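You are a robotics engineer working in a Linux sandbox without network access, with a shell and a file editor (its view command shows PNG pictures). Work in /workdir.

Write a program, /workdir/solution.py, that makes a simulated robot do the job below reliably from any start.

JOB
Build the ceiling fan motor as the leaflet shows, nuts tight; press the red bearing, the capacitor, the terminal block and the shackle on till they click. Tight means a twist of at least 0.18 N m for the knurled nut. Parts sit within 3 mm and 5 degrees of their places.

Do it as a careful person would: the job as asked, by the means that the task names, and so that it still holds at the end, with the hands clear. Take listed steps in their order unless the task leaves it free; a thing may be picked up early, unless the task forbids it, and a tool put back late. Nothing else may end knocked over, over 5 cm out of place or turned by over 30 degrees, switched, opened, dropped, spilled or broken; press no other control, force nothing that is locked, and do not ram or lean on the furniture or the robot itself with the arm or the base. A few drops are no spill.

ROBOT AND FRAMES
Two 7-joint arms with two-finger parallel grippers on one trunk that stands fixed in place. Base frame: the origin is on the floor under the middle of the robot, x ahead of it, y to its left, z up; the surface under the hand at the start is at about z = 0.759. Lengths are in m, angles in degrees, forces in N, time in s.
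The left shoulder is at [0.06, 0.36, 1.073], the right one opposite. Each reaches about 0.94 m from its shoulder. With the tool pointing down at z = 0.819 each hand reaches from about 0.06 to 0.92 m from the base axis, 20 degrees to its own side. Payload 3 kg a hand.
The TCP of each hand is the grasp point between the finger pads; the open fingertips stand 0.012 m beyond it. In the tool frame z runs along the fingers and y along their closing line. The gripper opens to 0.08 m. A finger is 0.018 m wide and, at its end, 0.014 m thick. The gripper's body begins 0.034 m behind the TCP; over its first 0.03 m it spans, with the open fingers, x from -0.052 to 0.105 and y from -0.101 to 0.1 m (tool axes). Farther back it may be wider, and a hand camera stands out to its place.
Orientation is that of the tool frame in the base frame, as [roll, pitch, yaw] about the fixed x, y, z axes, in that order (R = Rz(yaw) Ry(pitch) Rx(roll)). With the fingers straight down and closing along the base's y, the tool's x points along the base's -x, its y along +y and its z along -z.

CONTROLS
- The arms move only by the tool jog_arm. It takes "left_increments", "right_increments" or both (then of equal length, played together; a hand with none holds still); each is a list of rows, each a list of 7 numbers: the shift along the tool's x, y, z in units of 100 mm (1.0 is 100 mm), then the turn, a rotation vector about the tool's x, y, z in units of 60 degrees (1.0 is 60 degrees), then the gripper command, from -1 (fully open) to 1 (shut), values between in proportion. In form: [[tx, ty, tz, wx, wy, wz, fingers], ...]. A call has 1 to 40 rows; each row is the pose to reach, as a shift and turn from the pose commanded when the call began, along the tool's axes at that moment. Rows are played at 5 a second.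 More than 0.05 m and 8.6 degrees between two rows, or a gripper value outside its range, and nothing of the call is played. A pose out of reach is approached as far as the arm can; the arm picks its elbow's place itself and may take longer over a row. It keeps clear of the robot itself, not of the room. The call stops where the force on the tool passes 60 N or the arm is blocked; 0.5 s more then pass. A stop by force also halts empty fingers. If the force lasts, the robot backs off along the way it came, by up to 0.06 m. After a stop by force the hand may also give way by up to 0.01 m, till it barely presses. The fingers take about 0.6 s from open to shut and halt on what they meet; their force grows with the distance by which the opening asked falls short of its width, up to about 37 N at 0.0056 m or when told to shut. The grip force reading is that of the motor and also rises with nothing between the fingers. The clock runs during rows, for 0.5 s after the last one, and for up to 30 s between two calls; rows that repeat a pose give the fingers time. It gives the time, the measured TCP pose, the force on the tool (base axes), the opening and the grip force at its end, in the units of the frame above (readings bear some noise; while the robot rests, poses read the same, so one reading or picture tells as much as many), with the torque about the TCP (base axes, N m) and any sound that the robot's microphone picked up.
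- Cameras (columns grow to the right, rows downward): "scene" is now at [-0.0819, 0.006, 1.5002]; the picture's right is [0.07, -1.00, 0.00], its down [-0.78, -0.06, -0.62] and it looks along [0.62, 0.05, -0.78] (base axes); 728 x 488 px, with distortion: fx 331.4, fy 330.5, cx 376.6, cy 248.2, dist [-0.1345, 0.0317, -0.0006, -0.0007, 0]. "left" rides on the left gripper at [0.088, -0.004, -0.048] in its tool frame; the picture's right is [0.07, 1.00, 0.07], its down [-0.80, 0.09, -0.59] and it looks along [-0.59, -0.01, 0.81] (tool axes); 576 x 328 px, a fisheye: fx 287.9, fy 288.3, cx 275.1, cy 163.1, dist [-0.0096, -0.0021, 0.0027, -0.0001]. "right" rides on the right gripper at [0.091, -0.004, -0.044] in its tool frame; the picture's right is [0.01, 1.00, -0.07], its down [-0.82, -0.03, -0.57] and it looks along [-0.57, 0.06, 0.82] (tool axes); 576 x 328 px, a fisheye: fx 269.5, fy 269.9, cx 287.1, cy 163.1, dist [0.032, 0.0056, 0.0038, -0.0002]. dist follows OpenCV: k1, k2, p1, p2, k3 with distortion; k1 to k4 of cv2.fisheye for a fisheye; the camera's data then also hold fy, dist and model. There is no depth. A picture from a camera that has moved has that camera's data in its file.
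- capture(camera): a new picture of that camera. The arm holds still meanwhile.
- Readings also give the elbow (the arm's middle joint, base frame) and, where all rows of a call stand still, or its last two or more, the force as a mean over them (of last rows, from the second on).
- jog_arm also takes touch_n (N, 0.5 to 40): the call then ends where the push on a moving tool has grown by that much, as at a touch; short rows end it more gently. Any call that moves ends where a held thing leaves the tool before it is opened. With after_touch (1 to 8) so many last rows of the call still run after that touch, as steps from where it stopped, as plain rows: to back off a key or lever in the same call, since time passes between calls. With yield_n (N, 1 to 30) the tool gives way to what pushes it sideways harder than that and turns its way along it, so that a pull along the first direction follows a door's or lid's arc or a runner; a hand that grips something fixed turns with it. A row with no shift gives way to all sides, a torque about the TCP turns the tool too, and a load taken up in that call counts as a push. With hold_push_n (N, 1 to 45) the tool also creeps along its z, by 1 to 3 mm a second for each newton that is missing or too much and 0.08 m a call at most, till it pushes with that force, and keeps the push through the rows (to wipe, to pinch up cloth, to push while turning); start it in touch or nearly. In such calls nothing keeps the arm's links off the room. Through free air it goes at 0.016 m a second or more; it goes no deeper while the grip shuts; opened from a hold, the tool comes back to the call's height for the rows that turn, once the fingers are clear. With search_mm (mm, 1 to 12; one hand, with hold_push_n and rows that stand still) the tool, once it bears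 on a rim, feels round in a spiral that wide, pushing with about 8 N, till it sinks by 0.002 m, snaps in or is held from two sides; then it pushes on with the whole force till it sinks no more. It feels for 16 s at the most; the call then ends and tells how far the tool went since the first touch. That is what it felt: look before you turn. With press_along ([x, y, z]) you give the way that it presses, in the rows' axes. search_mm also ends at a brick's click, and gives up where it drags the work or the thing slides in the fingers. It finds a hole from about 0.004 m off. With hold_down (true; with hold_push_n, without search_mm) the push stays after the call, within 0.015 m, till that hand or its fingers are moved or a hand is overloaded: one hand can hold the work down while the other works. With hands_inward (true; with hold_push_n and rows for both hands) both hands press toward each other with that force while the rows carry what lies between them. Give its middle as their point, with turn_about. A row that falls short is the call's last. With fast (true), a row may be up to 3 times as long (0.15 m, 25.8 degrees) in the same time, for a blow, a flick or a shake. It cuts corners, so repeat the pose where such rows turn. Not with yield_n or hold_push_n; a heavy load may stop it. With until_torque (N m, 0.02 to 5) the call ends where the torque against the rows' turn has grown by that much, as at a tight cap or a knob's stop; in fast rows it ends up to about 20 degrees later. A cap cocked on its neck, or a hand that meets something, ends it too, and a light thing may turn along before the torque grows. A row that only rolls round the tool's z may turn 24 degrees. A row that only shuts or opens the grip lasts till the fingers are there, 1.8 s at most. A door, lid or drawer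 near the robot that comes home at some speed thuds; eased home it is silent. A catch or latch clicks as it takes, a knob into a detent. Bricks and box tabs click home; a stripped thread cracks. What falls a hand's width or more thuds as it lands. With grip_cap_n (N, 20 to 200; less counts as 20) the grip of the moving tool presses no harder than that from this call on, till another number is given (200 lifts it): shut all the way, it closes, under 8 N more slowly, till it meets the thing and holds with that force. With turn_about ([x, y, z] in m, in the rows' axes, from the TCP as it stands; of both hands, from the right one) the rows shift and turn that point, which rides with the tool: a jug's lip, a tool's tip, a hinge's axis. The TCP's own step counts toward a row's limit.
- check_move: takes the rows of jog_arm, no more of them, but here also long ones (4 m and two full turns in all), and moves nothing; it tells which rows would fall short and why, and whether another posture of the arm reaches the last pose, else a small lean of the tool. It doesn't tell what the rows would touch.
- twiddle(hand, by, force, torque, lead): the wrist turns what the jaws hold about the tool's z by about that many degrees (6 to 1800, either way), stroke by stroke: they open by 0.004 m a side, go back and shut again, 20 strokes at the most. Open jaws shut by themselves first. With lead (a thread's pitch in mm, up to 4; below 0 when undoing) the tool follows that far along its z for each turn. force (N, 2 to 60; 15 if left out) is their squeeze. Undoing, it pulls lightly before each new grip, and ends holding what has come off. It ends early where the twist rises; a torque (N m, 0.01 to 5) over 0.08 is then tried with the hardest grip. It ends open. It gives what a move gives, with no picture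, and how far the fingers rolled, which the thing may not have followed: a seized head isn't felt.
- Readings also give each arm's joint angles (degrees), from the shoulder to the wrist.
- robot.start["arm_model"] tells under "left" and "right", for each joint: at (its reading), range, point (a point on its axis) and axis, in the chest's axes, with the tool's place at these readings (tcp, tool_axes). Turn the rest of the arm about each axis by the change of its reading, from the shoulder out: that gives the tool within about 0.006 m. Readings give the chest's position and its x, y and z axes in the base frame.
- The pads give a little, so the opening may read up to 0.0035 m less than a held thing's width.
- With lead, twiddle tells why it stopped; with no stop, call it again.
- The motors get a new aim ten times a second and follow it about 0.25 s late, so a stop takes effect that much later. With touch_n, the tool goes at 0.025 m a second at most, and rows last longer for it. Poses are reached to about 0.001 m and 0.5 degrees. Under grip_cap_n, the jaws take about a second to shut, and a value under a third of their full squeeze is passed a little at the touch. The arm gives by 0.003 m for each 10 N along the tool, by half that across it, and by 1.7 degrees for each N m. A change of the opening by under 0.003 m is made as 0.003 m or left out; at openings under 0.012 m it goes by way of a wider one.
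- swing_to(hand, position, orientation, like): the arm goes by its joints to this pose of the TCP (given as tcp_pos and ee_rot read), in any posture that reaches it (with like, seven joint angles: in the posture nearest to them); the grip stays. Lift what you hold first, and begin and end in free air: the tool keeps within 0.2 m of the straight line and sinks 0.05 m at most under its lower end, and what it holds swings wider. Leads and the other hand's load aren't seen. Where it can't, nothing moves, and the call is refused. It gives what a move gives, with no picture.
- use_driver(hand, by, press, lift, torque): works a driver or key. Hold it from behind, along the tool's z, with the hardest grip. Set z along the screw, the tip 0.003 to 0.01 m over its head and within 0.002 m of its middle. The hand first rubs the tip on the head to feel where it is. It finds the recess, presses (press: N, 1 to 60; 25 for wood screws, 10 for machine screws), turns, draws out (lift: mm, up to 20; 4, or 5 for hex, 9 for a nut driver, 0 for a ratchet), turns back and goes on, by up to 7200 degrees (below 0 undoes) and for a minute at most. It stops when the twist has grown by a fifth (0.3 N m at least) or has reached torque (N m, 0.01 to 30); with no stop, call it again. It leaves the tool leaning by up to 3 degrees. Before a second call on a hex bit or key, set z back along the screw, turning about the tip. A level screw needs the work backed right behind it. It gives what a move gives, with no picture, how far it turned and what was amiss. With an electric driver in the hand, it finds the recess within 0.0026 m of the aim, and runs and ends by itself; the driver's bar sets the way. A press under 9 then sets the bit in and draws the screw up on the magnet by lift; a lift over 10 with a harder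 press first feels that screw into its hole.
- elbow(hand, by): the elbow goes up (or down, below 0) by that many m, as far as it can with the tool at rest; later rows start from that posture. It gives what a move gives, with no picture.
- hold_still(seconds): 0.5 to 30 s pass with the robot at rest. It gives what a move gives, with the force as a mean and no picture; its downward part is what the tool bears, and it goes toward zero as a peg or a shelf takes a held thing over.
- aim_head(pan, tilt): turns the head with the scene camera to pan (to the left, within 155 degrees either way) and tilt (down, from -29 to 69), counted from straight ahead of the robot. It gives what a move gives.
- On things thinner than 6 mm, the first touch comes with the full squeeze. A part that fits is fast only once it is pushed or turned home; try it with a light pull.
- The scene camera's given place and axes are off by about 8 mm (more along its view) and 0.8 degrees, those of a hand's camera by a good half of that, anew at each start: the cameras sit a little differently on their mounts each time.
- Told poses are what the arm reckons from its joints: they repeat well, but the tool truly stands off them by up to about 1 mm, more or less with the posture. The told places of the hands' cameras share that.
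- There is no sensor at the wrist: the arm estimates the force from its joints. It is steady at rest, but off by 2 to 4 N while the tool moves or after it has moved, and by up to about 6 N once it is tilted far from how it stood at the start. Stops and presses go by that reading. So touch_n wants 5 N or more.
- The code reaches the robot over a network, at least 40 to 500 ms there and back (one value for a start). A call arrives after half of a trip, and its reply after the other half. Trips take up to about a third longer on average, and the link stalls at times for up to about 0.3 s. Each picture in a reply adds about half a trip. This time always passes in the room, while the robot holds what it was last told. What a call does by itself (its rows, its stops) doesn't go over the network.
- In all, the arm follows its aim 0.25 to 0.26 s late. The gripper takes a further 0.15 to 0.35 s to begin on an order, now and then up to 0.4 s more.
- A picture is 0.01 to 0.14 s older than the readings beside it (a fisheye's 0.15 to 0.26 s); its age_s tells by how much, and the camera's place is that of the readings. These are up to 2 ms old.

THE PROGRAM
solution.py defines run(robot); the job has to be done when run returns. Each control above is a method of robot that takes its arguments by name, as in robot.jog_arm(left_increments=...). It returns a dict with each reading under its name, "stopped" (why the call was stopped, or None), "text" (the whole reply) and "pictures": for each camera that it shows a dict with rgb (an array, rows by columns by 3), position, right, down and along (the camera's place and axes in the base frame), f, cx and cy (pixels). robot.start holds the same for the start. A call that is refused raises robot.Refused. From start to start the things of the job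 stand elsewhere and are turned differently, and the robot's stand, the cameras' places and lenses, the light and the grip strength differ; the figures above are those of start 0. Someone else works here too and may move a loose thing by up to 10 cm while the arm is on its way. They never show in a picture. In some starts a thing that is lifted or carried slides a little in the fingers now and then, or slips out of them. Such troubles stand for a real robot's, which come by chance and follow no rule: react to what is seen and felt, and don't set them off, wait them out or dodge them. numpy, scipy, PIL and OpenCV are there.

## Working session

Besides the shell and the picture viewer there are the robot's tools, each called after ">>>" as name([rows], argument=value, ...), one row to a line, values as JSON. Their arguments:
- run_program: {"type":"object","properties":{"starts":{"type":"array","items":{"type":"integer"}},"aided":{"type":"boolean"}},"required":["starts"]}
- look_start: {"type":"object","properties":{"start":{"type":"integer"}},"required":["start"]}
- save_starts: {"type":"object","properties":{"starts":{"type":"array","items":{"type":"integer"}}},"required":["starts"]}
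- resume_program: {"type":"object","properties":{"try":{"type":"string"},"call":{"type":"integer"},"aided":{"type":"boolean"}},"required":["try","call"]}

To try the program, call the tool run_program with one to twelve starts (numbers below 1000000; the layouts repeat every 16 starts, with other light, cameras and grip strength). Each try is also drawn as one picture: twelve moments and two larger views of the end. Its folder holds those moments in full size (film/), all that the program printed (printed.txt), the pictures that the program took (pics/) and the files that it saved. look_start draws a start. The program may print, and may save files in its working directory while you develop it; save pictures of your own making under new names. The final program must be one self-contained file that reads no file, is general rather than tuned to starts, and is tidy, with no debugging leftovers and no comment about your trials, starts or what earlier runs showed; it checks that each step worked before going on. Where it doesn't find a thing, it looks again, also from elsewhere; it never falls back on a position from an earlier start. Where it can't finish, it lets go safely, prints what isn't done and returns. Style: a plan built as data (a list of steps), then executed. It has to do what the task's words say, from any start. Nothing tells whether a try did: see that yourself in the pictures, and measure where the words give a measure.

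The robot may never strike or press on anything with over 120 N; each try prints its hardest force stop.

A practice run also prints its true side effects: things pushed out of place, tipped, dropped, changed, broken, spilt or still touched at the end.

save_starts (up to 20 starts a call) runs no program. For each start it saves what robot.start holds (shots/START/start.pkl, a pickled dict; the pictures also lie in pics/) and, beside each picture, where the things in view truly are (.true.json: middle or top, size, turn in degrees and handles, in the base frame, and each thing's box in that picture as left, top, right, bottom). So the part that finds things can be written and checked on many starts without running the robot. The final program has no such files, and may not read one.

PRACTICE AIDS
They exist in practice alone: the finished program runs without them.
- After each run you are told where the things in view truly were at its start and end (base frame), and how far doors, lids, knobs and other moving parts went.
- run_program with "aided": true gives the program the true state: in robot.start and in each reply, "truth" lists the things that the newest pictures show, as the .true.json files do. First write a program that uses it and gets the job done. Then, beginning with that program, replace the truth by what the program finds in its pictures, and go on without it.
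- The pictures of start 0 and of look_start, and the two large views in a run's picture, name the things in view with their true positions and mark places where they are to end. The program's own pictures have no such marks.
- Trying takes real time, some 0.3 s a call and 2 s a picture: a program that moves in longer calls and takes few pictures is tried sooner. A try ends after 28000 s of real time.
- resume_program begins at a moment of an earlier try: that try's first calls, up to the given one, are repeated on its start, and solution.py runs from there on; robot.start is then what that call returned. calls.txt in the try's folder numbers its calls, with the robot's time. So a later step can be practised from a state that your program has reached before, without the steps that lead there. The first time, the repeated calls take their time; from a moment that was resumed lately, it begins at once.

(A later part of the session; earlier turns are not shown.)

View /workdir/v/a.png

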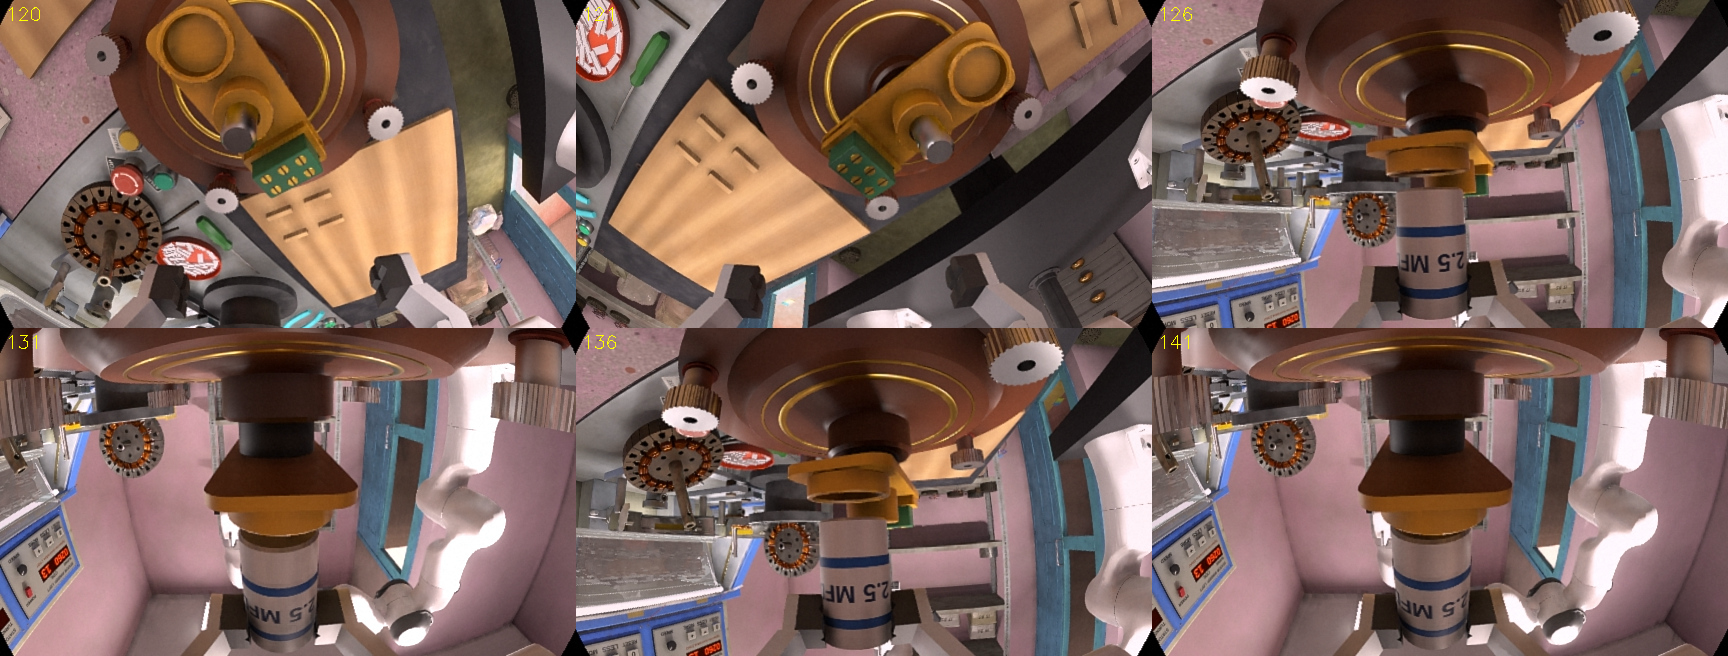

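```bash
cd /workdir && ls && wc -l src/*.py
```

```text
all.py
build.sh
cal0.py
d.sh
dat.py
data
dims.py
e1.py
e2.py
ed.py
exp
f.sh
final.py
geo.py
items.pkl
lg.sh
lib.py
lp.py
meas0.py
mont.py
pics
prep.py
pv.py
runs
shots
solution.py
src
start0
t1.py
t10.py
t11.py
t12.py
t13.py
t14.py
t2.py
t20.py
t21.py
t22.py
t23.py
t24.py
t3.py
t4.py
t5.py
t6.py
t7.py
t8.py
t9.py
v
v0.pkl
v1.pkl
wb.py
x.sh
zoom.py
   119 src/a_head.py
   214 src/b_model.py
    59 src/b_parts.py
    26 src/base0.py
   177 src/c_picture.py
   100 src/d_vision.py
    83 src/d_wide.py
    80 src/dev.py
   203 src/e_arm.py
   209 src/f_bench.py
   138 src/g_grasp.py
   207 src/h_shop.py
   128 src/i_hold.py
   272 src/j_steps.py
    60 src/m_plan.py
    33 src/survey.py
  2108 total
```

```bash
cd /workdir && cat src/a_head.py src/b_model.py src/b_parts.py
```

```text
"""Builds the ceiling fan motor in the order of its leaflet.

Both hand cameras are calibrated on the spot. Every part is then found by fitting a
small solid model of it to the pictures, taken with a grasp that clears its neighbours,
stood upright if need be, put in its place by sight and touch, and checked there.

Lengths are in metres and angles in degrees. The bench frame has its origin in the
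middle of the lower housing's flange, x pointing away from the robot and z up.
"""
import copy
import itertools
from dataclasses import dataclass, field, replace
from functools import cached_property, lru_cache

import cv2
import numpy as np
from scipy.ndimage import grey_dilation, maximum_filter
from scipy.optimize import least_squares
from scipy.spatial import KDTree
from scipy.spatial.transform import Rotation
from scipy.stats import gmean

MM = 1e-3
X, Y, Z = np.eye(3)


class Trouble(Exception):
    """An action did not work; its step may be tried again."""


# ------------------------------------------------------------------------- geometry

def unit(v):
    return v / (np.linalg.norm(v, axis=-1, keepdims=True) + 1e-15)


def turn(axis, degrees):
    """Matrix of a turn about a unit axis."""
    return cv2.Rodrigues(np.asarray(axis, float) * np.radians(degrees))[0]


def turn_vector(rot):
    """Axis times angle of a rotation matrix."""
    return Rotation.from_matrix(rot).as_rotvec(degrees=True)


def angle_between(a, b):
    return np.degrees(np.arctan2(np.linalg.norm(np.cross(a, b)), np.dot(a, b)))


def turn_onto(a, b):
    """The shortest turn that takes direction a to direction b."""
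    return turn(unit(np.cross(a, b + 1e-6 * np.array([1, 2, 3]))), angle_between(a, b))


def wrap(angle, period=360.0):
    return (angle + period / 2) % period - period / 2


def heading(v):
    return np.degrees(np.arctan2(v[1], v[0]))


def spokes(count):
    """Unit vectors spread evenly round the z axis."""
    angles = 2 * np.pi * np.arange(count) / count
    return np.c_[np.cos(angles), np.sin(angles), np.zeros(count)]


class Pose:
    """A rigid transform."""

    def __init__(self, pos=(0, 0, 0), rot=None):
        self.pos = np.array(pos, float)
        self.rot = np.eye(3) if rot is None else np.array(rot, float)

    def __matmul__(self, other):
        return Pose(self.apply(other.pos), self.rot @ other.rot)

    def inverse(self):
        return Pose(-self.pos @ self.rot, np.linalg.inv(self.rot))

    def apply(self, points):
        return np.asarray(points) @ self.rot.T + self.pos

    def local(self, points):
        return (np.asarray(points) - self.pos) @ self.rot

    def shifted(self, by):
        return Pose(self.pos + by, self.rot)

    def turned(self, rot, about=(0, 0, 0)):
        """Turned in the outer frame's axes, about a point given in its own."""
        return Pose(self.apply(about) - rot @ self.rot @ about, rot @ self.rot)

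    def at_height(self, z):
        return self.shifted((z - self.pos[2]) * Z)

    def offset(self, other):
        """The distance and the angle to another pose."""
        cosine = ((self.rot * other.rot).sum() - 1) / 2
        return np.linalg.norm(self.pos - other.pos), np.degrees(np.arccos(min(1.0, max(-1.0, cosine))))

    def near(self, other, distance, angle):
        return bool(np.all(np.less_equal(self.offset(other), (distance, angle))))

    @property
    def axis(self):
        return self.rot[:, 2]

    @property
    def tilt(self):
        return angle_between(self.axis, Z)

    @property
    def yaw(self):
        return heading(self.rot[:, 0])


# ------------------------------------------------------------------------- solids

@dataclass(eq=False)
class Solid:
    """A box, or a cylinder along its own z. Paint is seen but takes up no room."""
    pose: Pose
    half: np.ndarray
    round: bool = False
    bore: float = 0.0
    colour: str = ""
    paint: bool = False
    sharp: bool = True

    def moved(self, pose):
        return replace(self, pose=pose @ self.pose)

    def edges(self, spacing):
        """Points on the sharp edges, and the edges' directions there."""
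        points, tangents = [], []
        if self.round:
            for radius, z in itertools.product({self.half[0], self.bore} - {0}, {-self.half[2], self.half[2]}):
                out = spokes(max(12, int(2 * np.pi * radius / spacing)))
                points.append(out * radius + z * Z)
                tangents.append(np.cross(Z, out))
        else:
            for axis, a, b in itertools.product(range(3), (-1, 1), (-1, 1)):
                count = int(2 * self.half[axis] / spacing) if self.half[axis] > 2 * MM else 0
                along = (2 * np.arange(count) + 1) / max(count, 1) - 1
                points.append(np.roll(np.c_[along, np.full(count, a), np.full(count, b)], axis, 1) * self.half)
                tangents.append(np.tile(np.eye(3)[axis], (count, 1)))
        return self.pose.apply(np.vstack(points)), np.vstack(tangents) @ self.pose.rot.T

    def outline(self, eye, spacing):
        """Points on a cylinder's two side lines as seen from eye, and their direction."""
        seen = self.pose.local(eye)
        spread = np.arccos(min(1.0, self.half[0] / (np.hypot(*seen[:2]) + 1e-9)))
        angles = np.arctan2(seen[1], seen[0]) + np.array([-spread, spread])
        count = int(2 * self.half[2] / spacing) if spread > 0.8 else 0
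        heights = ((2 * np.arange(count) + 1) / max(count, 1) - 1) * self.half[2]
        sides = np.c_[np.cos(angles), np.sin(angles), np.zeros(2)] * self.half[0]
        points = (sides[:, None] + heights[:, None] * Z).reshape(-1, 3)
        return self.pose.apply(points), np.tile(self.pose.axis, (len(points), 1))

    def surface(self, spacing, inset=0.0):
        """Points spread over the outer faces, that far from their edges."""
        def spread(low, high):
            if high - low <= 2 * inset:
                return np.array([(low + high) / 2])
            return np.linspace(low + inset, high - inset, int(np.ceil((high - low - 2 * inset) / spacing)) + 1)

        if self.round:
            radius, _, height = self.half
            rings = [(r, z) for r in spread(self.bore, radius) for z in {-height, height}]
            rings += [(radius, z) for z in spread(-height, height) if height]
            return self.pose.apply(np.vstack([spokes(int(2 * np.pi * r / spacing) + 2) * r + z * Z for r, z in rings]))
        faces = []
        for axis in range(3):
            ticks = [(-h, h) if k == axis else spread(-h, h) for k, h in enumerate(self.half)]
            faces.append(np.stack(np.meshgrid(*ticks), -1).reshape(-1, 3))
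        return self.pose.apply(np.vstack(faces))

    def distance(self, points):
        """How far points are outside the solid; below zero inside it."""
        p = self.pose.local(points)
        if self.round:
            radius = np.hypot(p[..., 0], p[..., 1])
            radial = np.maximum(radius - self.half[0], self.bore - radius if self.bore else -1)
            out = np.stack([radial, np.abs(p[..., 2]) - self.half[2]], -1)
        else:
            out = np.abs(p) - self.half
        return np.linalg.norm(np.maximum(out, 0), axis=-1) + np.minimum(out.max(-1), 0)

    def hides(self, points, eye, margin=-0.15 * MM):
        """Which points the solid, grown by margin, hides from eye."""
        start = self.pose.local(points)
        ray = self.pose.local(eye) - start + 1e-12
        half = self.half + margin
        first = 2 if self.round else 0
        one, other = ((side * half - start)[..., first:] / ray[..., first:] for side in (-1, 1))
        enter, leave = np.maximum(np.minimum(one, other).max(-1), 0), np.minimum(np.maximum(one, other).min(-1), 1)
        if not self.round:
            return enter < leave
        a, b, c = ((u[..., :2] * v[..., :2]).sum(-1) for u, v in ((ray, ray), (ray, start), (start, start)))
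        root = np.sqrt(np.maximum(b * b - a * (c - half[0] ** 2), 0))
        enter, leave = np.maximum(enter, (-b - root) / a), np.minimum(leave, (-b + root) / a)
        widest = np.maximum(*(a * t * t + 2 * b * t + c for t in (enter, leave)))
        return (enter < leave) & (widest > (self.bore - margin) ** 2 * bool(self.bore))


def tube(radius, low, high, colour="", bore=0.0, at=(0, 0), **traits):
    """An upright cylinder, given in millimetres."""
    return Solid(Pose(np.array([*at, (low + high) / 2]) * MM), np.array([radius, radius, (high - low) / 2]) * MM,
                 True, bore * MM, colour, **traits)


def roller(radius, low, high, z, colour="", **traits):
    """A cylinder along x, given in millimetres."""
    solid = tube(radius, low, high, colour, **traits)
    solid.pose = Pose(z * MM * Z, turn(Y, 90)) @ solid.pose
    return solid


def disc(radius, z, colour="", **traits):
    """A round mark on a level face, given in millimetres."""
    return tube(radius, z, z, colour, paint=True, **traits)


def box(xs, ys, zs, colour="", **traits):
    """A box between bounds given in millimetres."""
    low, high = np.sort([xs, ys, zs], axis=1).T * MM
    return Solid(Pose((low + high) / 2), (high - low) / 2, colour=colour, **traits)


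def thinned(points, most):
    """At most that many of the points, evenly drawn."""
    return points[np.unique((np.arange(most) * 0.618034 % 1 * len(points)).astype(int))] if len(points) > most else points


@dataclass(eq=False)
class Shape:
    """What a kind of part looks like. Its origin is under its middle, with z up as it is fitted.

    period: the turn about z after which it looks the same (0 if it is round).
    flips: whether it is the same upside down.
    sides: its other directions that may point up while it lies on the bench.
    least: the lowest match with the pictures that counts as seeing it.
    """
    name: str
    solids: list
    period: float = 0.0
    flips: bool = False
    sides: tuple = ()
    least: float = 0.28

    @cached_property
    def body(self):
        return [s for s in self.solids if not s.paint]

    @cached_property
    def skin(self):
        return np.vstack([s.surface(max(4 * MM, s.half[0] / 10)) for s in self.body])

    @cached_property
    def fine_skin(self):
        return np.vstack([s.surface(1.5 * MM) for s in self.body])

    @cached_property
    def height(self):
        return self.skin[:, 2].max()

    @cached_property
    def radius(self):
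        return np.linalg.norm(self.skin[:, :2], axis=1).max()

    @cached_property
    def middle(self):
        return self.height / 2 * Z

    @cached_property
    def landmark(self):
        """The middle of its main colour."""
        return next(iter(self.patches.values()))[:, 2].mean() * Z

    @cached_property
    def spins(self):
        """Turns about z that leave it looking the same."""
        return [Pose(rot=turn(Z, yaw)) for yaw in np.arange(0, 360, self.period or 10)]

    @cached_property
    def spacing(self):
        return np.clip(self.radius / 14, 1.5 * MM, 4 * MM)

    @cached_property
    def sharp_edges(self):
        """Edge points and directions, without those that lie flush in a face or inside the body."""
        kept = []
        for solid in self.solids:
            if solid.sharp:
                points, tangents = solid.edges(self.spacing)
                across = unit(np.cross(tangents, [0.36, 0.48, 0.8]))
                probes = points + 0.2 * MM * np.tensordot(spokes(16)[:, :2], [across, np.cross(tangents, across)], 1)
                filled = np.any([s.distance(probes) < 0 for s in self.body], axis=0).mean(0)
                kept.append(np.c_[points, tangents][filled < (0.6 if solid.paint else 0.4)])
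        return np.vstack(kept)

    @cached_property
    def patches(self):
        """Surface points by colour."""
        patches = {}
        for k, solid in enumerate(self.solids):
            if solid.colour:
                points = solid.surface(1.5 * self.spacing, inset=1.6 * MM)
                for other in self.body:
                    points = points[other.distance(points) > -0.1 * MM]
                for other in self.solids[k + 1:]:
                    points = points[other.distance(points) > 1 * MM]
                patches[solid.colour] = np.vstack([patches.get(solid.colour, np.empty((0, 3))), points])
        return {colour: thinned(points, 90) for colour, points in patches.items()}

    def lying(self, rot, spot):
        """The pose with that orientation in which it rests on a level face, its landmark over spot."""
        return Pose(spot - np.array([*(rot @ self.landmark)[:2], (self.skin @ rot[2]).min()]), rot)

    def seen_from(self, eye):
        """The edges and the coloured points that are not hidden from eye by the part itself."""
        outlines = [np.hstack(s.outline(eye, self.spacing)) for s in self.body if s.round and s.sharp]
        groups = [np.vstack([self.sharp_edges, *outlines]), *self.patches.values()]
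        points = np.vstack([g[:, :3] for g in groups])
        hidden = np.any([s.hides(points, eye) for s in self.body], axis=0)
        hidden = np.split(hidden, np.cumsum([len(g) for g in groups])[:-1])
        edges, *patches = (g[~h] for g, h in zip(groups, hidden))
        return edges, {c: p for c, p in zip(self.patches, patches) if len(p)}


# ------------------------------------------------------------------------- the parts

STUD_CIRCLE = 92.0
STUDS = [STUD_CIRCLE * np.array([x, y]) / np.sqrt(2) for x, y in ((1, -1), (-1, 1), (1, 1), (-1, -1))]


def bearing(colour):
    seals = [disc(14.35, z, colour, bore=10.3) for z in (0, 10)]
    return Shape(f"{colour} bearing", [tube(17.5, 0, 10, bore=7.4), *seals], flips=True, sides=(X,), least=0.33)


HOUSING = Shape("lower housing", period=90, least=0.2, solids=[
    tube(103, -7, 0, "brown", bore=76.5), tube(80, -28, -7, bore=59, sharp=False), disc(59, -7),
    tube(80, -30, -28, sharp=False), tube(23.75, -28, -19.5, "grey", bore=18.1),
    *(tube(3, 0, 24.5, at=stud) for stud in STUDS)])
RED_BEARING, BLUE_BEARING = bearing("red"), bearing("blue")
ROTOR = Shape("rotor ring", [tube(76, 0, 16, bore=64.5), disc(76, 16, "grey", bore=64.5, sharp=False)], flips=True)
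STATOR = Shape("stator", least=0.16, sides=(turn(Y, 17) @ Z,), solids=[
    tube(63, 17, 30.5), tube(46, 30.5, 34, "copper", bore=34.5), disc(33, 30.5, "grey", bore=12, sharp=False),
    tube(7, 0, 117.5), tube(5.7, 117.5, 119.5)])
SPACER = Shape("brass spacer", [tube(11.5, 0, 11, "yellow", bore=7.5)], flips=True, sides=(X,))
COVER = Shape("upper cover", period=90, solids=[
    tube(103, 0, 5.8, "brown", bore=76), disc(79, 5.8), disc(48, 20, "yellow", bore=47.5, sharp=False),
    *(tube(79 - rise, 5.8, 9 + rise, bore=8.3, sharp=False) for rise in (0, 3, 6, 9)),
    tube(23, 22, 36.5, "brown", bore=8.3), tube(21.3, 18, 38, bore=8.3, sharp=False), disc(8.3, 38),
    *(disc(3.6, 5.8, at=stud) for stud in STUDS)])
WASHER = Shape("washer", [tube(9, 0, 2, "red", bore=3.5)], flips=True, least=0.23)
NUT = Shape("nut", sides=(X, -Z), solids=[
    tube(6.6, 0, 11.3), tube(12.6, 11.3, 23), *(disc(12.6, z, "grey", sharp=False) for z in (11.3, 23)),
    *(disc(3, z, "black") for z in (0, 23))])
COLLAR = Shape("collar", [tube(16, 0, 14, "black", bore=7.5)], flips=True, sides=(X,))
CARRIER = Shape("carrier", period=360, solids=[
    box((-53.7, 53.7), (-21, 21), (0, 4), "yellow"), tube(13.3, 4, 20.8, "yellow", bore=7.4),
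    tube(17, 4, 10.2, "yellow", bore=14.1, at=(35.3, 0)),
    box((-49.8, -47), (-19.5, 19.5), (4, 10)), box((-27.8, -25), (-19.5, 19.5), (4, 10)),
    box((-47, -27.8), (-19.5, -16.5), (4, 10)), box((-47, -27.8), (16.5, 19.5), (4, 10))])
BLOCK = Shape("terminal block", period=180, sides=(X, Y, -Z), solids=[
    box((-8.8, 8.8), (-15.7, 15.7), (0, 17.7), "green"),
    *(disc(2.8, 17.7, "yellow", at=(x, y), sharp=False) for x in (-4.5, 4.5) for y in (-10, 0, 10))])
CAPACITOR = Shape("capacitor", least=0.23, sides=(X, -Z), solids=[
    tube(13.5, 0, 46.3, "white"), *(tube(13.5, z, z + 3.2, "blue", paint=True) for z in (13, 35.2)),
    disc(11.6, 46.3, "black")])
SHACKLE = Shape("shackle", period=180, sides=(Y, X, -Z), solids=[
    tube(12, 0, 20), box((-14.5, 14.5), (-12.5, 12.5), (20, 22.5)),
    box((-14.5, -12.5), (-12.5, 12.5), (22.5, 54)), box((12.5, 14.5), (-12.5, 12.5), (22.5, 54)),
    roller(8, -8, 8, 42, "black"), roller(12, -12, -8, 42, "black"), roller(12, 8, 12, 42, "black")])

# What the washers and the stator lie on at first, below their origins.
PROPS = {WASHER: Shape("stick", [box((-17, 17), (-2.5, 2.5), (-8, -0.5))]),
         STATOR: Shape("stator stand", [tube(26, 0, 17, bore=9)])}


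def finger_solids(gap):
    """Both fingers at an opening, in the tool frame."""
    inner = gap / 2 / MM
    links = (((-9, 9), (0, 14), (-6, 12)), ((-10, 10), (7, 20), (-15, -6)), ((-11, 11), (9, 26), (-34, -15)))
    return [box(xs, side * (inner + np.array(ys)), zs) for side in (-1, 1) for xs, ys, zs in links]
```

```bash
cd /workdir && tail -12 src/b_parts.py; cat src/c_picture.py src/d_vision.py src/d_wide.py
```

```text
# What the washers and the stator lie on at first, below their origins.
PROPS = {WASHER: Shape("stick", [box((-17, 17), (-2.5, 2.5), (-8, -0.5))]),
         STATOR: Shape("stator stand", [tube(26, 0, 17, bore=9)])}


def finger_solids(gap):
    """Both fingers at an opening, in the tool frame."""
    inner = gap / 2 / MM
    links = (((-9, 9), (0, 14), (-6, 12)), ((-10, 10), (7, 20), (-15, -6)), ((-11, 11), (9, 26), (-34, -15)))
    return [box(xs, side * (inner + np.array(ys)), zs) for side in (-1, 1) for xs, ys, zs in links]


# ------------------------------------------------------------------------- pictures

# Hue and its half-width, then the rise and fall of saturation and of relative brightness.
ANY = (-2, -1, 98, 99)
COLOURS = {
    "red": (0, 26, (0.25, 0.4, 2, 3), ANY),
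    "brown": (8, 28, (0.2, 0.35, 2, 3), ANY),
    "copper": (25, 24, (0.55, 0.7, 2, 3), ANY),
    "yellow": (45, 32, (0.48, 0.62, 2, 3), ANY),
    "green": (135, 80, (0.15, 0.3, 2, 3), ANY),
    "blue": (222, 50, (0.15, 0.3, 2, 3), ANY),
    "white": (0, 999, (-2, -1, 0.16, 0.3), (0.7, 1.1, 98, 99)),
    "grey": (0, 999, (-2, -1, 0.12, 0.25), (0.45, 0.85, 98, 99)),
    "black": (0, 999, (-2, -1, 0.35, 0.6), (-2, -1, 0.5, 0.8)),
}


def sample(image, pixels):
    """An image's values at pixels of any array shape; zero outside it."""
    flat = np.asarray(pixels, np.float32).reshape(-1, 2)
    padded = np.resize(flat, (len(flat) // 256 + 1, 256, 2))
    values = cv2.remap(image, padded, None, cv2.INTER_LINEAR).reshape(-1, *image.shape[2:])
    return values[:len(flat)].reshape(*np.shape(pixels)[:-1], *image.shape[2:])


class Picture:
    """A hand camera's picture, with the camera's and the tool's pose."""

    def __init__(self, data, mount_error, tool, gap):
        self.rgb = np.ascontiguousarray(data["rgb"], dtype=np.uint8)
        axes = np.column_stack([data["right"], data["down"], data["along"]])
        self.told = Pose(data["position"], Rotation.from_matrix(axes).as_matrix())
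        self.pose = self.told @ mount_error
        self.focal = np.array([data["f"], data.get("fy", data["f"])])
        self.centre = np.array([data["cx"], data["cy"]])
        self.dist = np.asarray(data["dist"], float)
        self.tool = tool
        self._likeness = {}
        self.fingers = [s.moved(tool) for s in finger_solids(gap)]
        face = grid([9.5 * MM], np.outer((-1, 1), gap / 2 + np.array([14, 16]) * MM).ravel(), np.array([-14, -12]) * MM)
        self.finger_tint = unit(np.median(sample(self.rgb, self.project(tool.apply(face.reshape(-1, 3)))), axis=0) + 1)
        self.white = self.finger_tint

    def in_frame(self, frame):
        """The same picture, with another frame in place of the base frame."""
        twin, back = copy.copy(self), frame.inverse()
        twin.pose, twin.fingers = back @ self.pose, [finger.moved(back) for finger in self.fingers]
        return twin

    def _stretch(self, angle):
        a, k = angle * angle, self.dist
        return 1 + a * (k[0] + a * (k[1] + a * (k[2] + a * k[3])))

    def project(self, points):
        """Pixels of base-frame points, by the fisheye model."""
        c = self.pose.local(points)
        radius = np.hypot(c[..., 0], c[..., 1]) + 1e-12
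        angle = np.minimum(np.arctan2(radius, c[..., 2]), 1.6)
        return c[..., :2] * (angle * self._stretch(angle) / radius)[..., None] * self.focal + self.centre

    def bearings(self, pixels):
        """Unit directions of pixels, in the camera's axes."""
        flat = (np.asarray(pixels, float) - self.centre) / self.focal
        radius = angle = np.linalg.norm(flat, axis=-1, keepdims=True) + 1e-12
        for _ in range(10):
            angle = radius / self._stretch(np.minimum(angle, 1.4))
        return np.concatenate([flat / radius * np.sin(angle), np.cos(angle)], -1)

    def shows(self, pixels):
        """Which pixels lie inside the picture."""
        return sample(self.inside, pixels) > 0.99

    def overlooks(self, points):
        """Which points are near enough, and seen steeply enough, to make out a small thing there."""
        rays = self.pose.pos - points
        lengths = np.linalg.norm(rays, axis=-1)
        return (lengths < 0.45) & (rays[..., 2] > 0.5 * lengths)

    def sees(self, points, blockers=()):
        """Which points lie inside the picture, hidden neither by a finger nor by a blocker."""
        seen = self.shows(self.project(points))
        for solid in self.fingers:
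            seen &= ~solid.hides(points, self.pose.pos, 1 * MM)
        for solid in blockers:
            seen &= ~solid.hides(points, self.pose.pos, -0.8 * MM)
        return seen

    def edge_pixels(self, points, tangents):
        """Pixels of edge points, and the edges' unit normals in the picture."""
        pixels = self.project(points)
        along = unit(self.project(points + 0.1 * MM * tangents) - pixels)
        return pixels, along[..., ::-1] * (1, -1)

    @cached_property
    def inside(self):
        rows, columns = np.indices(self.rgb.shape[:2])
        off_axis = np.hypot(columns - self.centre[0], rows - self.centre[1]) / self.focal[0]
        return np.pad(off_axis[3:-3, 3:-3] < 1.05, 3).astype(np.float32)

    @cached_property
    def slopes(self):
        """Products of the colour gradients (xx, yy, xy), in units of the picture's grain."""
        smooth = cv2.GaussianBlur(np.log(self.rgb.astype(np.float32) + 25), (0, 0), 0.7)
        gx, gy = cv2.Scharr(smooth, -1, 1, 0, scale=1 / 32), cv2.Scharr(smooth, -1, 0, 1, scale=1 / 32)
        slopes = np.dstack([(gx * gx).sum(2), (gy * gy).sum(2), (gx * gy).sum(2)])
        return slopes / np.float32(5 * np.median(slopes[::3, ::3, 0] + slopes[::3, ::3, 1]) + 1e-3)

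    @cached_property
    def grain(self):
        """Edge direction as a doubled-angle vector whose length nears 1 on a clear edge."""
        xx, yy, xy = cv2.split(self.slopes)
        return cv2.GaussianBlur(np.dstack([xx - yy, 2 * xy]) / (xx + yy + 1)[..., None], (0, 0), 0.7)

    @cached_property
    def corners(self):
        """How much edge there is round each pixel that does not run one way."""
        amount, x, y = cv2.split(cv2.GaussianBlur(np.dstack([np.linalg.norm(self.grain, axis=2), self.grain]), (0, 0), 9))
        return amount - np.hypot(x, y)

    @cached_property
    def tones(self):
        """Hue, saturation, and brightness against the picture's mean."""
        balanced = cv2.GaussianBlur(self.rgb / np.float32(self.white), (0, 0), 0.7)
        hue, saturation, value = cv2.split(cv2.cvtColor(balanced, cv2.COLOR_RGB2HSV))
        return hue, saturation, value / np.float32(value.mean())

    def likeness(self, colour, pixels):
        """How well pixels match a named colour, from 0 to 1."""
        if colour not in self._likeness:
            hue, saturation, value = self.tones
            middle, width, saturations, values = COLOURS[colour]
            match = np.clip(2 - 2 * np.abs(wrap(hue - middle)) / width, 0, 1)
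            match = match * np.interp(saturation, saturations, (0, 1, 1, 0)) * np.interp(value, values, (0, 1, 1, 0))
            self._likeness[colour] = match.astype(np.float32)
        return sample(self._likeness[colour], pixels)


def find_mount_error(pictures):
    """The pose of a camera relative to its told pose, from features seen in several pictures."""
    sift, matcher = cv2.SIFT_create(900, contrastThreshold=0.015), cv2.BFMatcher()
    features = []
    for picture in pictures:
        points, codes = sift.detectAndCompute(cv2.cvtColor(picture.rgb, cv2.COLOR_RGB2GRAY), None)
        features.append((picture.bearings(np.array([p.pt for p in points]) - 0.25), codes))
    index, bearings = [], []
    for i, j in itertools.combinations(range(len(pictures)), 2):
        for best, second in matcher.knnMatch(features[i][1], features[j][1], k=2):
            a, b = features[i][0][best.queryIdx], features[j][0][best.trainIdx]
            rides_along = np.linalg.norm(a - b) < 0.01
            if best.distance < 0.75 * second.distance and not rides_along:
                index.append((i, j))
                bearings.append((a, b))
    index, bearings = np.array(index), np.array(bearings)
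    rots = np.array([p.told.rot for p in pictures])[index]
    places = np.array([p.told.pos for p in pictures])[index]

    def as_pose(x):
        return Pose(x[:3], cv2.Rodrigues(x[3:])[0])

    def misses(x):
        """How far the two rays of each match pass each other, in about pixels."""
        error = as_pose(x)
        rays = np.einsum("nkij,nkj->nki", rots, bearings @ error.rot.T)
        base = np.diff(places + rots @ error.pos, axis=1)
        scale = np.sqrt((np.cross(rays, base) ** 2).sum((1, 2)))
        return (np.cross(rays[:, 0], rays[:, 1]) * base[:, 0]).sum(1) / scale * pictures[0].focal[0]

    x = np.zeros(6)
    for limit, softness in ((20, 3), (4, 0.7), (1.2, 0.3)):
        good = np.abs(misses(x)) < limit
        x = least_squares(lambda v: misses(v)[good], x, loss="cauchy", f_scale=softness, x_scale=0.01).x
    log("calibration", good.sum(), len(good), np.median(np.abs(misses(x)[good])), x[:3], np.degrees(x[3:]) * MM)  # DEV
    if good.sum() < 100 or np.linalg.norm(x[:3]) > 25 * MM:
        raise Trouble("too few features to calibrate the camera")
    return as_pose(x)


# ------------------------------------------------------------------------- finding parts

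FREE, LEVEL, SLIDE, SHIFT = (0, 1, 2, 3, 4, 5), (0, 1, 2, 5), (0, 1, 5), (0, 1, 2)  # of 3 shifts and 3 turns
COARSE, FINE = (5, 4, 3, 2, 2, 1.5), (2, 1.5, 1.5)  # how far edges are sought in each round, in pixels


def grid(*ticks):
    return np.stack(np.meshgrid(*ticks, indexing="ij"), -1)


def lattice(*ticks):
    """All combinations of some ticks, one in each row."""
    return grid(*ticks).reshape(-1, len(ticks))


def edge_match(picture, pixels, normals):
    """How clearly the picture has an edge with that normal at each pixel, up to 1."""
    grain = sample(picture.grain, pixels)
    nx, ny = normals[..., 0], normals[..., 1]
    return grain[..., 0] * (nx * nx - ny * ny) + grain[..., 1] * 2 * nx * ny


def match(shape, pose, pictures, shifts=np.zeros((1, 3)), blockers=()):
    """How well the pictures show the shape at a pose, up to 1, for each of some small shifts."""
    total, weight = np.zeros(len(shifts)), 0.0
    middle = pose.apply(shape.middle)
    for picture in pictures:
        edges, patches = shape.seen_from(pose.local(picture.pose.pos))
        groups = [thinned(edges, max(140, len(edges) // 3)), *(thinned(p, 24) for p in patches.values())]
        seen = picture.sees(pose.apply(np.vstack([g[:, :3] for g in groups])), blockers)
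        seen = np.split(seen, np.cumsum([len(g) for g in groups])[:-1])
        share = seen[0].mean()
        if share < 0.2:
            continue
        edges, *points = (g[s] for g, s in zip(groups, seen))
        slide = (picture.project(middle + shifts) - picture.project(middle))[:, None]
        pixels, normals = picture.edge_pixels(pose.apply(edges[:, :3]), edges[:, 3:] @ pose.rot.T)
        outline = edge_match(picture, pixels + slide, normals).mean(1)
        tints = [picture.likeness(colour, picture.project(pose.apply(p)) + slide).mean(1)
                 for colour, p in zip(patches, points) if len(p)]
        total += share * np.maximum(outline, 0) * (0.2 + 0.8 * np.mean(np.sqrt(tints), axis=0) ** 2 if tints else 0.5)
        weight += share
    return total / max(weight, 0.4 + 0.25 * len(pictures))


def ranked_matches(shape, poses, pictures, shifts, blockers=()):
    """Each pose at its best shift, with its score before it; the best first."""
    scores = [match(shape, pose, pictures, shifts, blockers) for pose in poses]
    finds = [(s.max(), pose.shifted(shifts[s.argmax()])) for s, pose in zip(scores, poses)]
    return sorted(finds, key=lambda find: -find[0])


def best_match(shape, poses, pictures, shifts=np.zeros((1, 3)), blockers=()):
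    return ranked_matches(shape, poses, pictures, shifts, blockers)[0]


def find_edges(picture, pixels, normals, reach):
    """How far along each normal the nearest clear edge lies, in pixels, and how much it counts."""
    steps = np.arange(-np.ceil(2 * reach) - 1, np.ceil(2 * reach) + 2) / 2
    slopes = sample(picture.slopes, pixels[:, None] + normals[:, None] * steps[:, None])
    nx, ny = normals[:, :1], normals[:, 1:]
    power = np.maximum(slopes[..., 0] * nx * nx + slopes[..., 1] * ny * ny + 2 * slopes[..., 2] * nx * ny, 0)
    clarity = (power / (slopes[..., 0] + slopes[..., 1] + 1))[:, 1:-1] ** 2
    before, here, after = (np.sqrt(power[:, k:len(steps) - 2 + k]) for k in range(3))
    peaks = (here >= before) & (here > after)
    best = np.arange(len(pixels)), np.argmax(peaks * clarity * here ** 0.3 * np.exp(-(steps[1:-1] / reach) ** 2), 1)
    between = (before - after)[best] / np.minimum((before - 2 * here + after)[best], -1e-6) / 4
    return steps[1:-1][best[1]] + np.clip(between, -0.25, 0.25), (peaks * clarity)[best]


def fit(shape, pose, pictures, freedom=FREE, reaches=COARSE, blockers=()):
    """The pose nearby at which the shape's edges lie best on those in the pictures."""
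    freedom = list(freedom)
    for reach in reaches:
        middle, rows, misses, weights = pose.apply(shape.middle), [], [], []
        for picture in pictures:
            edges = shape.seen_from(pose.local(picture.pose.pos))[0]
            edges = edges[picture.sees(pose.apply(edges[:, :3]), blockers)]
            if len(edges) < 8:
                continue
            points = pose.apply(edges[:, :3])
            pixels, normals = picture.edge_pixels(points, edges[:, 3:] @ pose.rot.T)
            miss, weight = find_edges(picture, pixels, normals, reach)
            moved = picture.project(points[:, None] + MM * np.eye(3)) - pixels[:, None]
            pull = (moved * normals[:, None]).sum(2)
            rows.append(np.c_[pull, np.cross(points - middle, pull) / shape.radius])
            misses.append(miss)
            weights.append(weight)
        if not rows:
            break
        rows, misses, weights = np.vstack(rows)[:, freedom], np.concatenate(misses), np.concatenate(weights)
        step = np.zeros(6)
        for _ in range(4):
            weighted = rows.T * weights / (1 + ((misses - rows @ step[freedom]) / (0.35 * reach)) ** 2)
            step[freedom] = np.linalg.solve(weighted @ rows + 0.3 * np.eye(len(freedom)), weighted @ misses)
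        rot = cv2.Rodrigues(step[3:] * MM / shape.radius)[0] @ pose.rot
        pose = Pose(middle + step[:3] * MM - rot @ shape.middle, rot)
    return pose


def likely_spots(shape, pictures, cells, count, allowed=True):
    """The cells of a level grid whose colours and corners most suggest that the shape lies there."""
    pitch = np.linalg.norm((cells[0, 1] - cells[0, 0])[:2])
    best = np.zeros(cells.shape[:2], np.float32)
    overlooked = np.array([picture.overlooks(cells) for picture in pictures])
    for up in (Z, *shape.sides):
        pose = shape.lying(turn_onto(up, Z), np.zeros(3))
        scores, corners = [], []
        for colour, points in shape.seen_from(pose.local(Z))[1].items():
            points = pose.apply(points)
            views = [(picture, picture.project(cells + points[:, 2].mean() * Z)) for picture in pictures]
            shown = np.array([picture.shows(pixels) for picture, pixels in views]) & overlooked
            shares = shown / np.maximum(shown.sum(0), 1.5)
            likeness = (shares * [picture.likeness(colour, pixels) for picture, pixels in views]).sum(0)
            corners.append((shares * [sample(picture.corners, pixels) for picture, pixels in views]).sum(0))
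            radii = np.linalg.norm(points[:, :2], axis=1) / pitch
            inside, around = (cv2.filter2D(likeness, -1, rings(r)) for r in (radii, radii.max() + np.arange(3, 7)))
            scores.append(np.maximum(inside - 0.8 * around, 0) + 0.002)
        if scores:
            small = shape.radius < 30 * MM
            best = np.maximum(best, gmean(scores) * (np.interp(corners[0], (0.12, 0.3), (0, 1)) if small else 1))
    best *= allowed
    peaks = (best == maximum_filter(best, int(1.5 * shape.radius / pitch))) & (best > 0.02)
    return cells[peaks][np.argsort(-best[peaks])[:count]]


def rings(radii):
    """A filter kernel that averages over circles of those radii."""
    size = int(radii.max()) + 1
    points = np.multiply.outer(radii, spokes(8 * size)).reshape(-1, 3)
    kernel = np.histogram2d(points[:, 0], points[:, 1], np.arange(-size - 0.5, size + 1))[0]
    return kernel / kernel.sum()


def closest_views(pictures, point, count=3):
    showing = [picture for picture in pictures if picture.overlooks(point) and picture.sees(point[None])[0]]
    return sorted(showing, key=lambda picture: np.linalg.norm(picture.pose.pos - point))[:count]


def steady(shape, pose, pictures, floors=(), blockers=()):
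    """Fits a pose, keeping it level, and on one of the floors, where it nearly is so."""
    pose = fit(shape, pose, pictures, blockers=blockers)
    ups = [Z, -Z, *((X, -X, Y, -Y) if shape.period else [unit(pose.rot[2] * (1, 1, 0))])]
    up = max((pose.rot @ up for up in ups), key=lambda v: v[2])
    if angle_between(up, Z) > np.degrees(1.5 * MM / shape.radius):
        return pose
    pose = pose.turned(turn_onto(up, Z), about=shape.middle)
    pose = fit(shape, pose, pictures, LEVEL, FINE, blockers)
    for floor in floors:
        drop = pose.apply(shape.skin)[:, 2].min() - floor
        if abs(drop) < 1.2 * MM:
            return fit(shape, pose.shifted(-drop * Z), pictures, SLIDE, FINE, blockers)
    return pose


def recognise(shape, spot, pictures, floors, blockers=()):
    """The score and pose of the likeliest way that the shape lies near a spot."""
    pictures = closest_views(pictures, spot)

    def best(poses, shifts, count):
        return [pose for _, pose in ranked_matches(shape, poses, pictures, shifts)[:count]]

    poses = []
    for up in (Z, *shape.sides):
        span = shape.period if abs(up[2]) == 1 else 180 if shape.flips else 360
        for yaw in np.arange(0, max(span, 1), min(15, np.degrees(5 * MM / shape.radius))):
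            poses.append(shape.lying(turn(Z, yaw) @ turn_onto(up, Z), spot))
    wide, near = np.arange(-10, 11, 2) * MM, np.arange(-4.5, 5, 1.5) * MM
    poses = best(poses, lattice(wide, wide, np.array(floors) - spot[2]), 3)
    leaning = [pose.turned(turn(axis, min(22, np.degrees(8 * MM / shape.radius))), about=shape.middle)
               for pose in poses[:2] for axis in spokes(8)]
    poses += best(leaning, lattice(near, near, 2 * near[2:5]), 2)
    return best_match(shape, [steady(shape, pose, pictures, floors) for pose in poses], pictures, blockers=blockers)


def reconsider(shape, pose, pictures, floors, blockers=()):
    """The score and pose of a part that is known roughly, with all other ways it could lie there tried again."""
    spot = np.array([*pose.apply(shape.landmark)[:2], pose.apply(shape.skin)[:, 2].min()])
    pose = steady(shape, pose, pictures, floors, blockers)
    return max((match(shape, pose, pictures, blockers=blockers)[0], pose),
               recognise(shape, spot, pictures, floors, blockers), key=lambda f: f[0])
```

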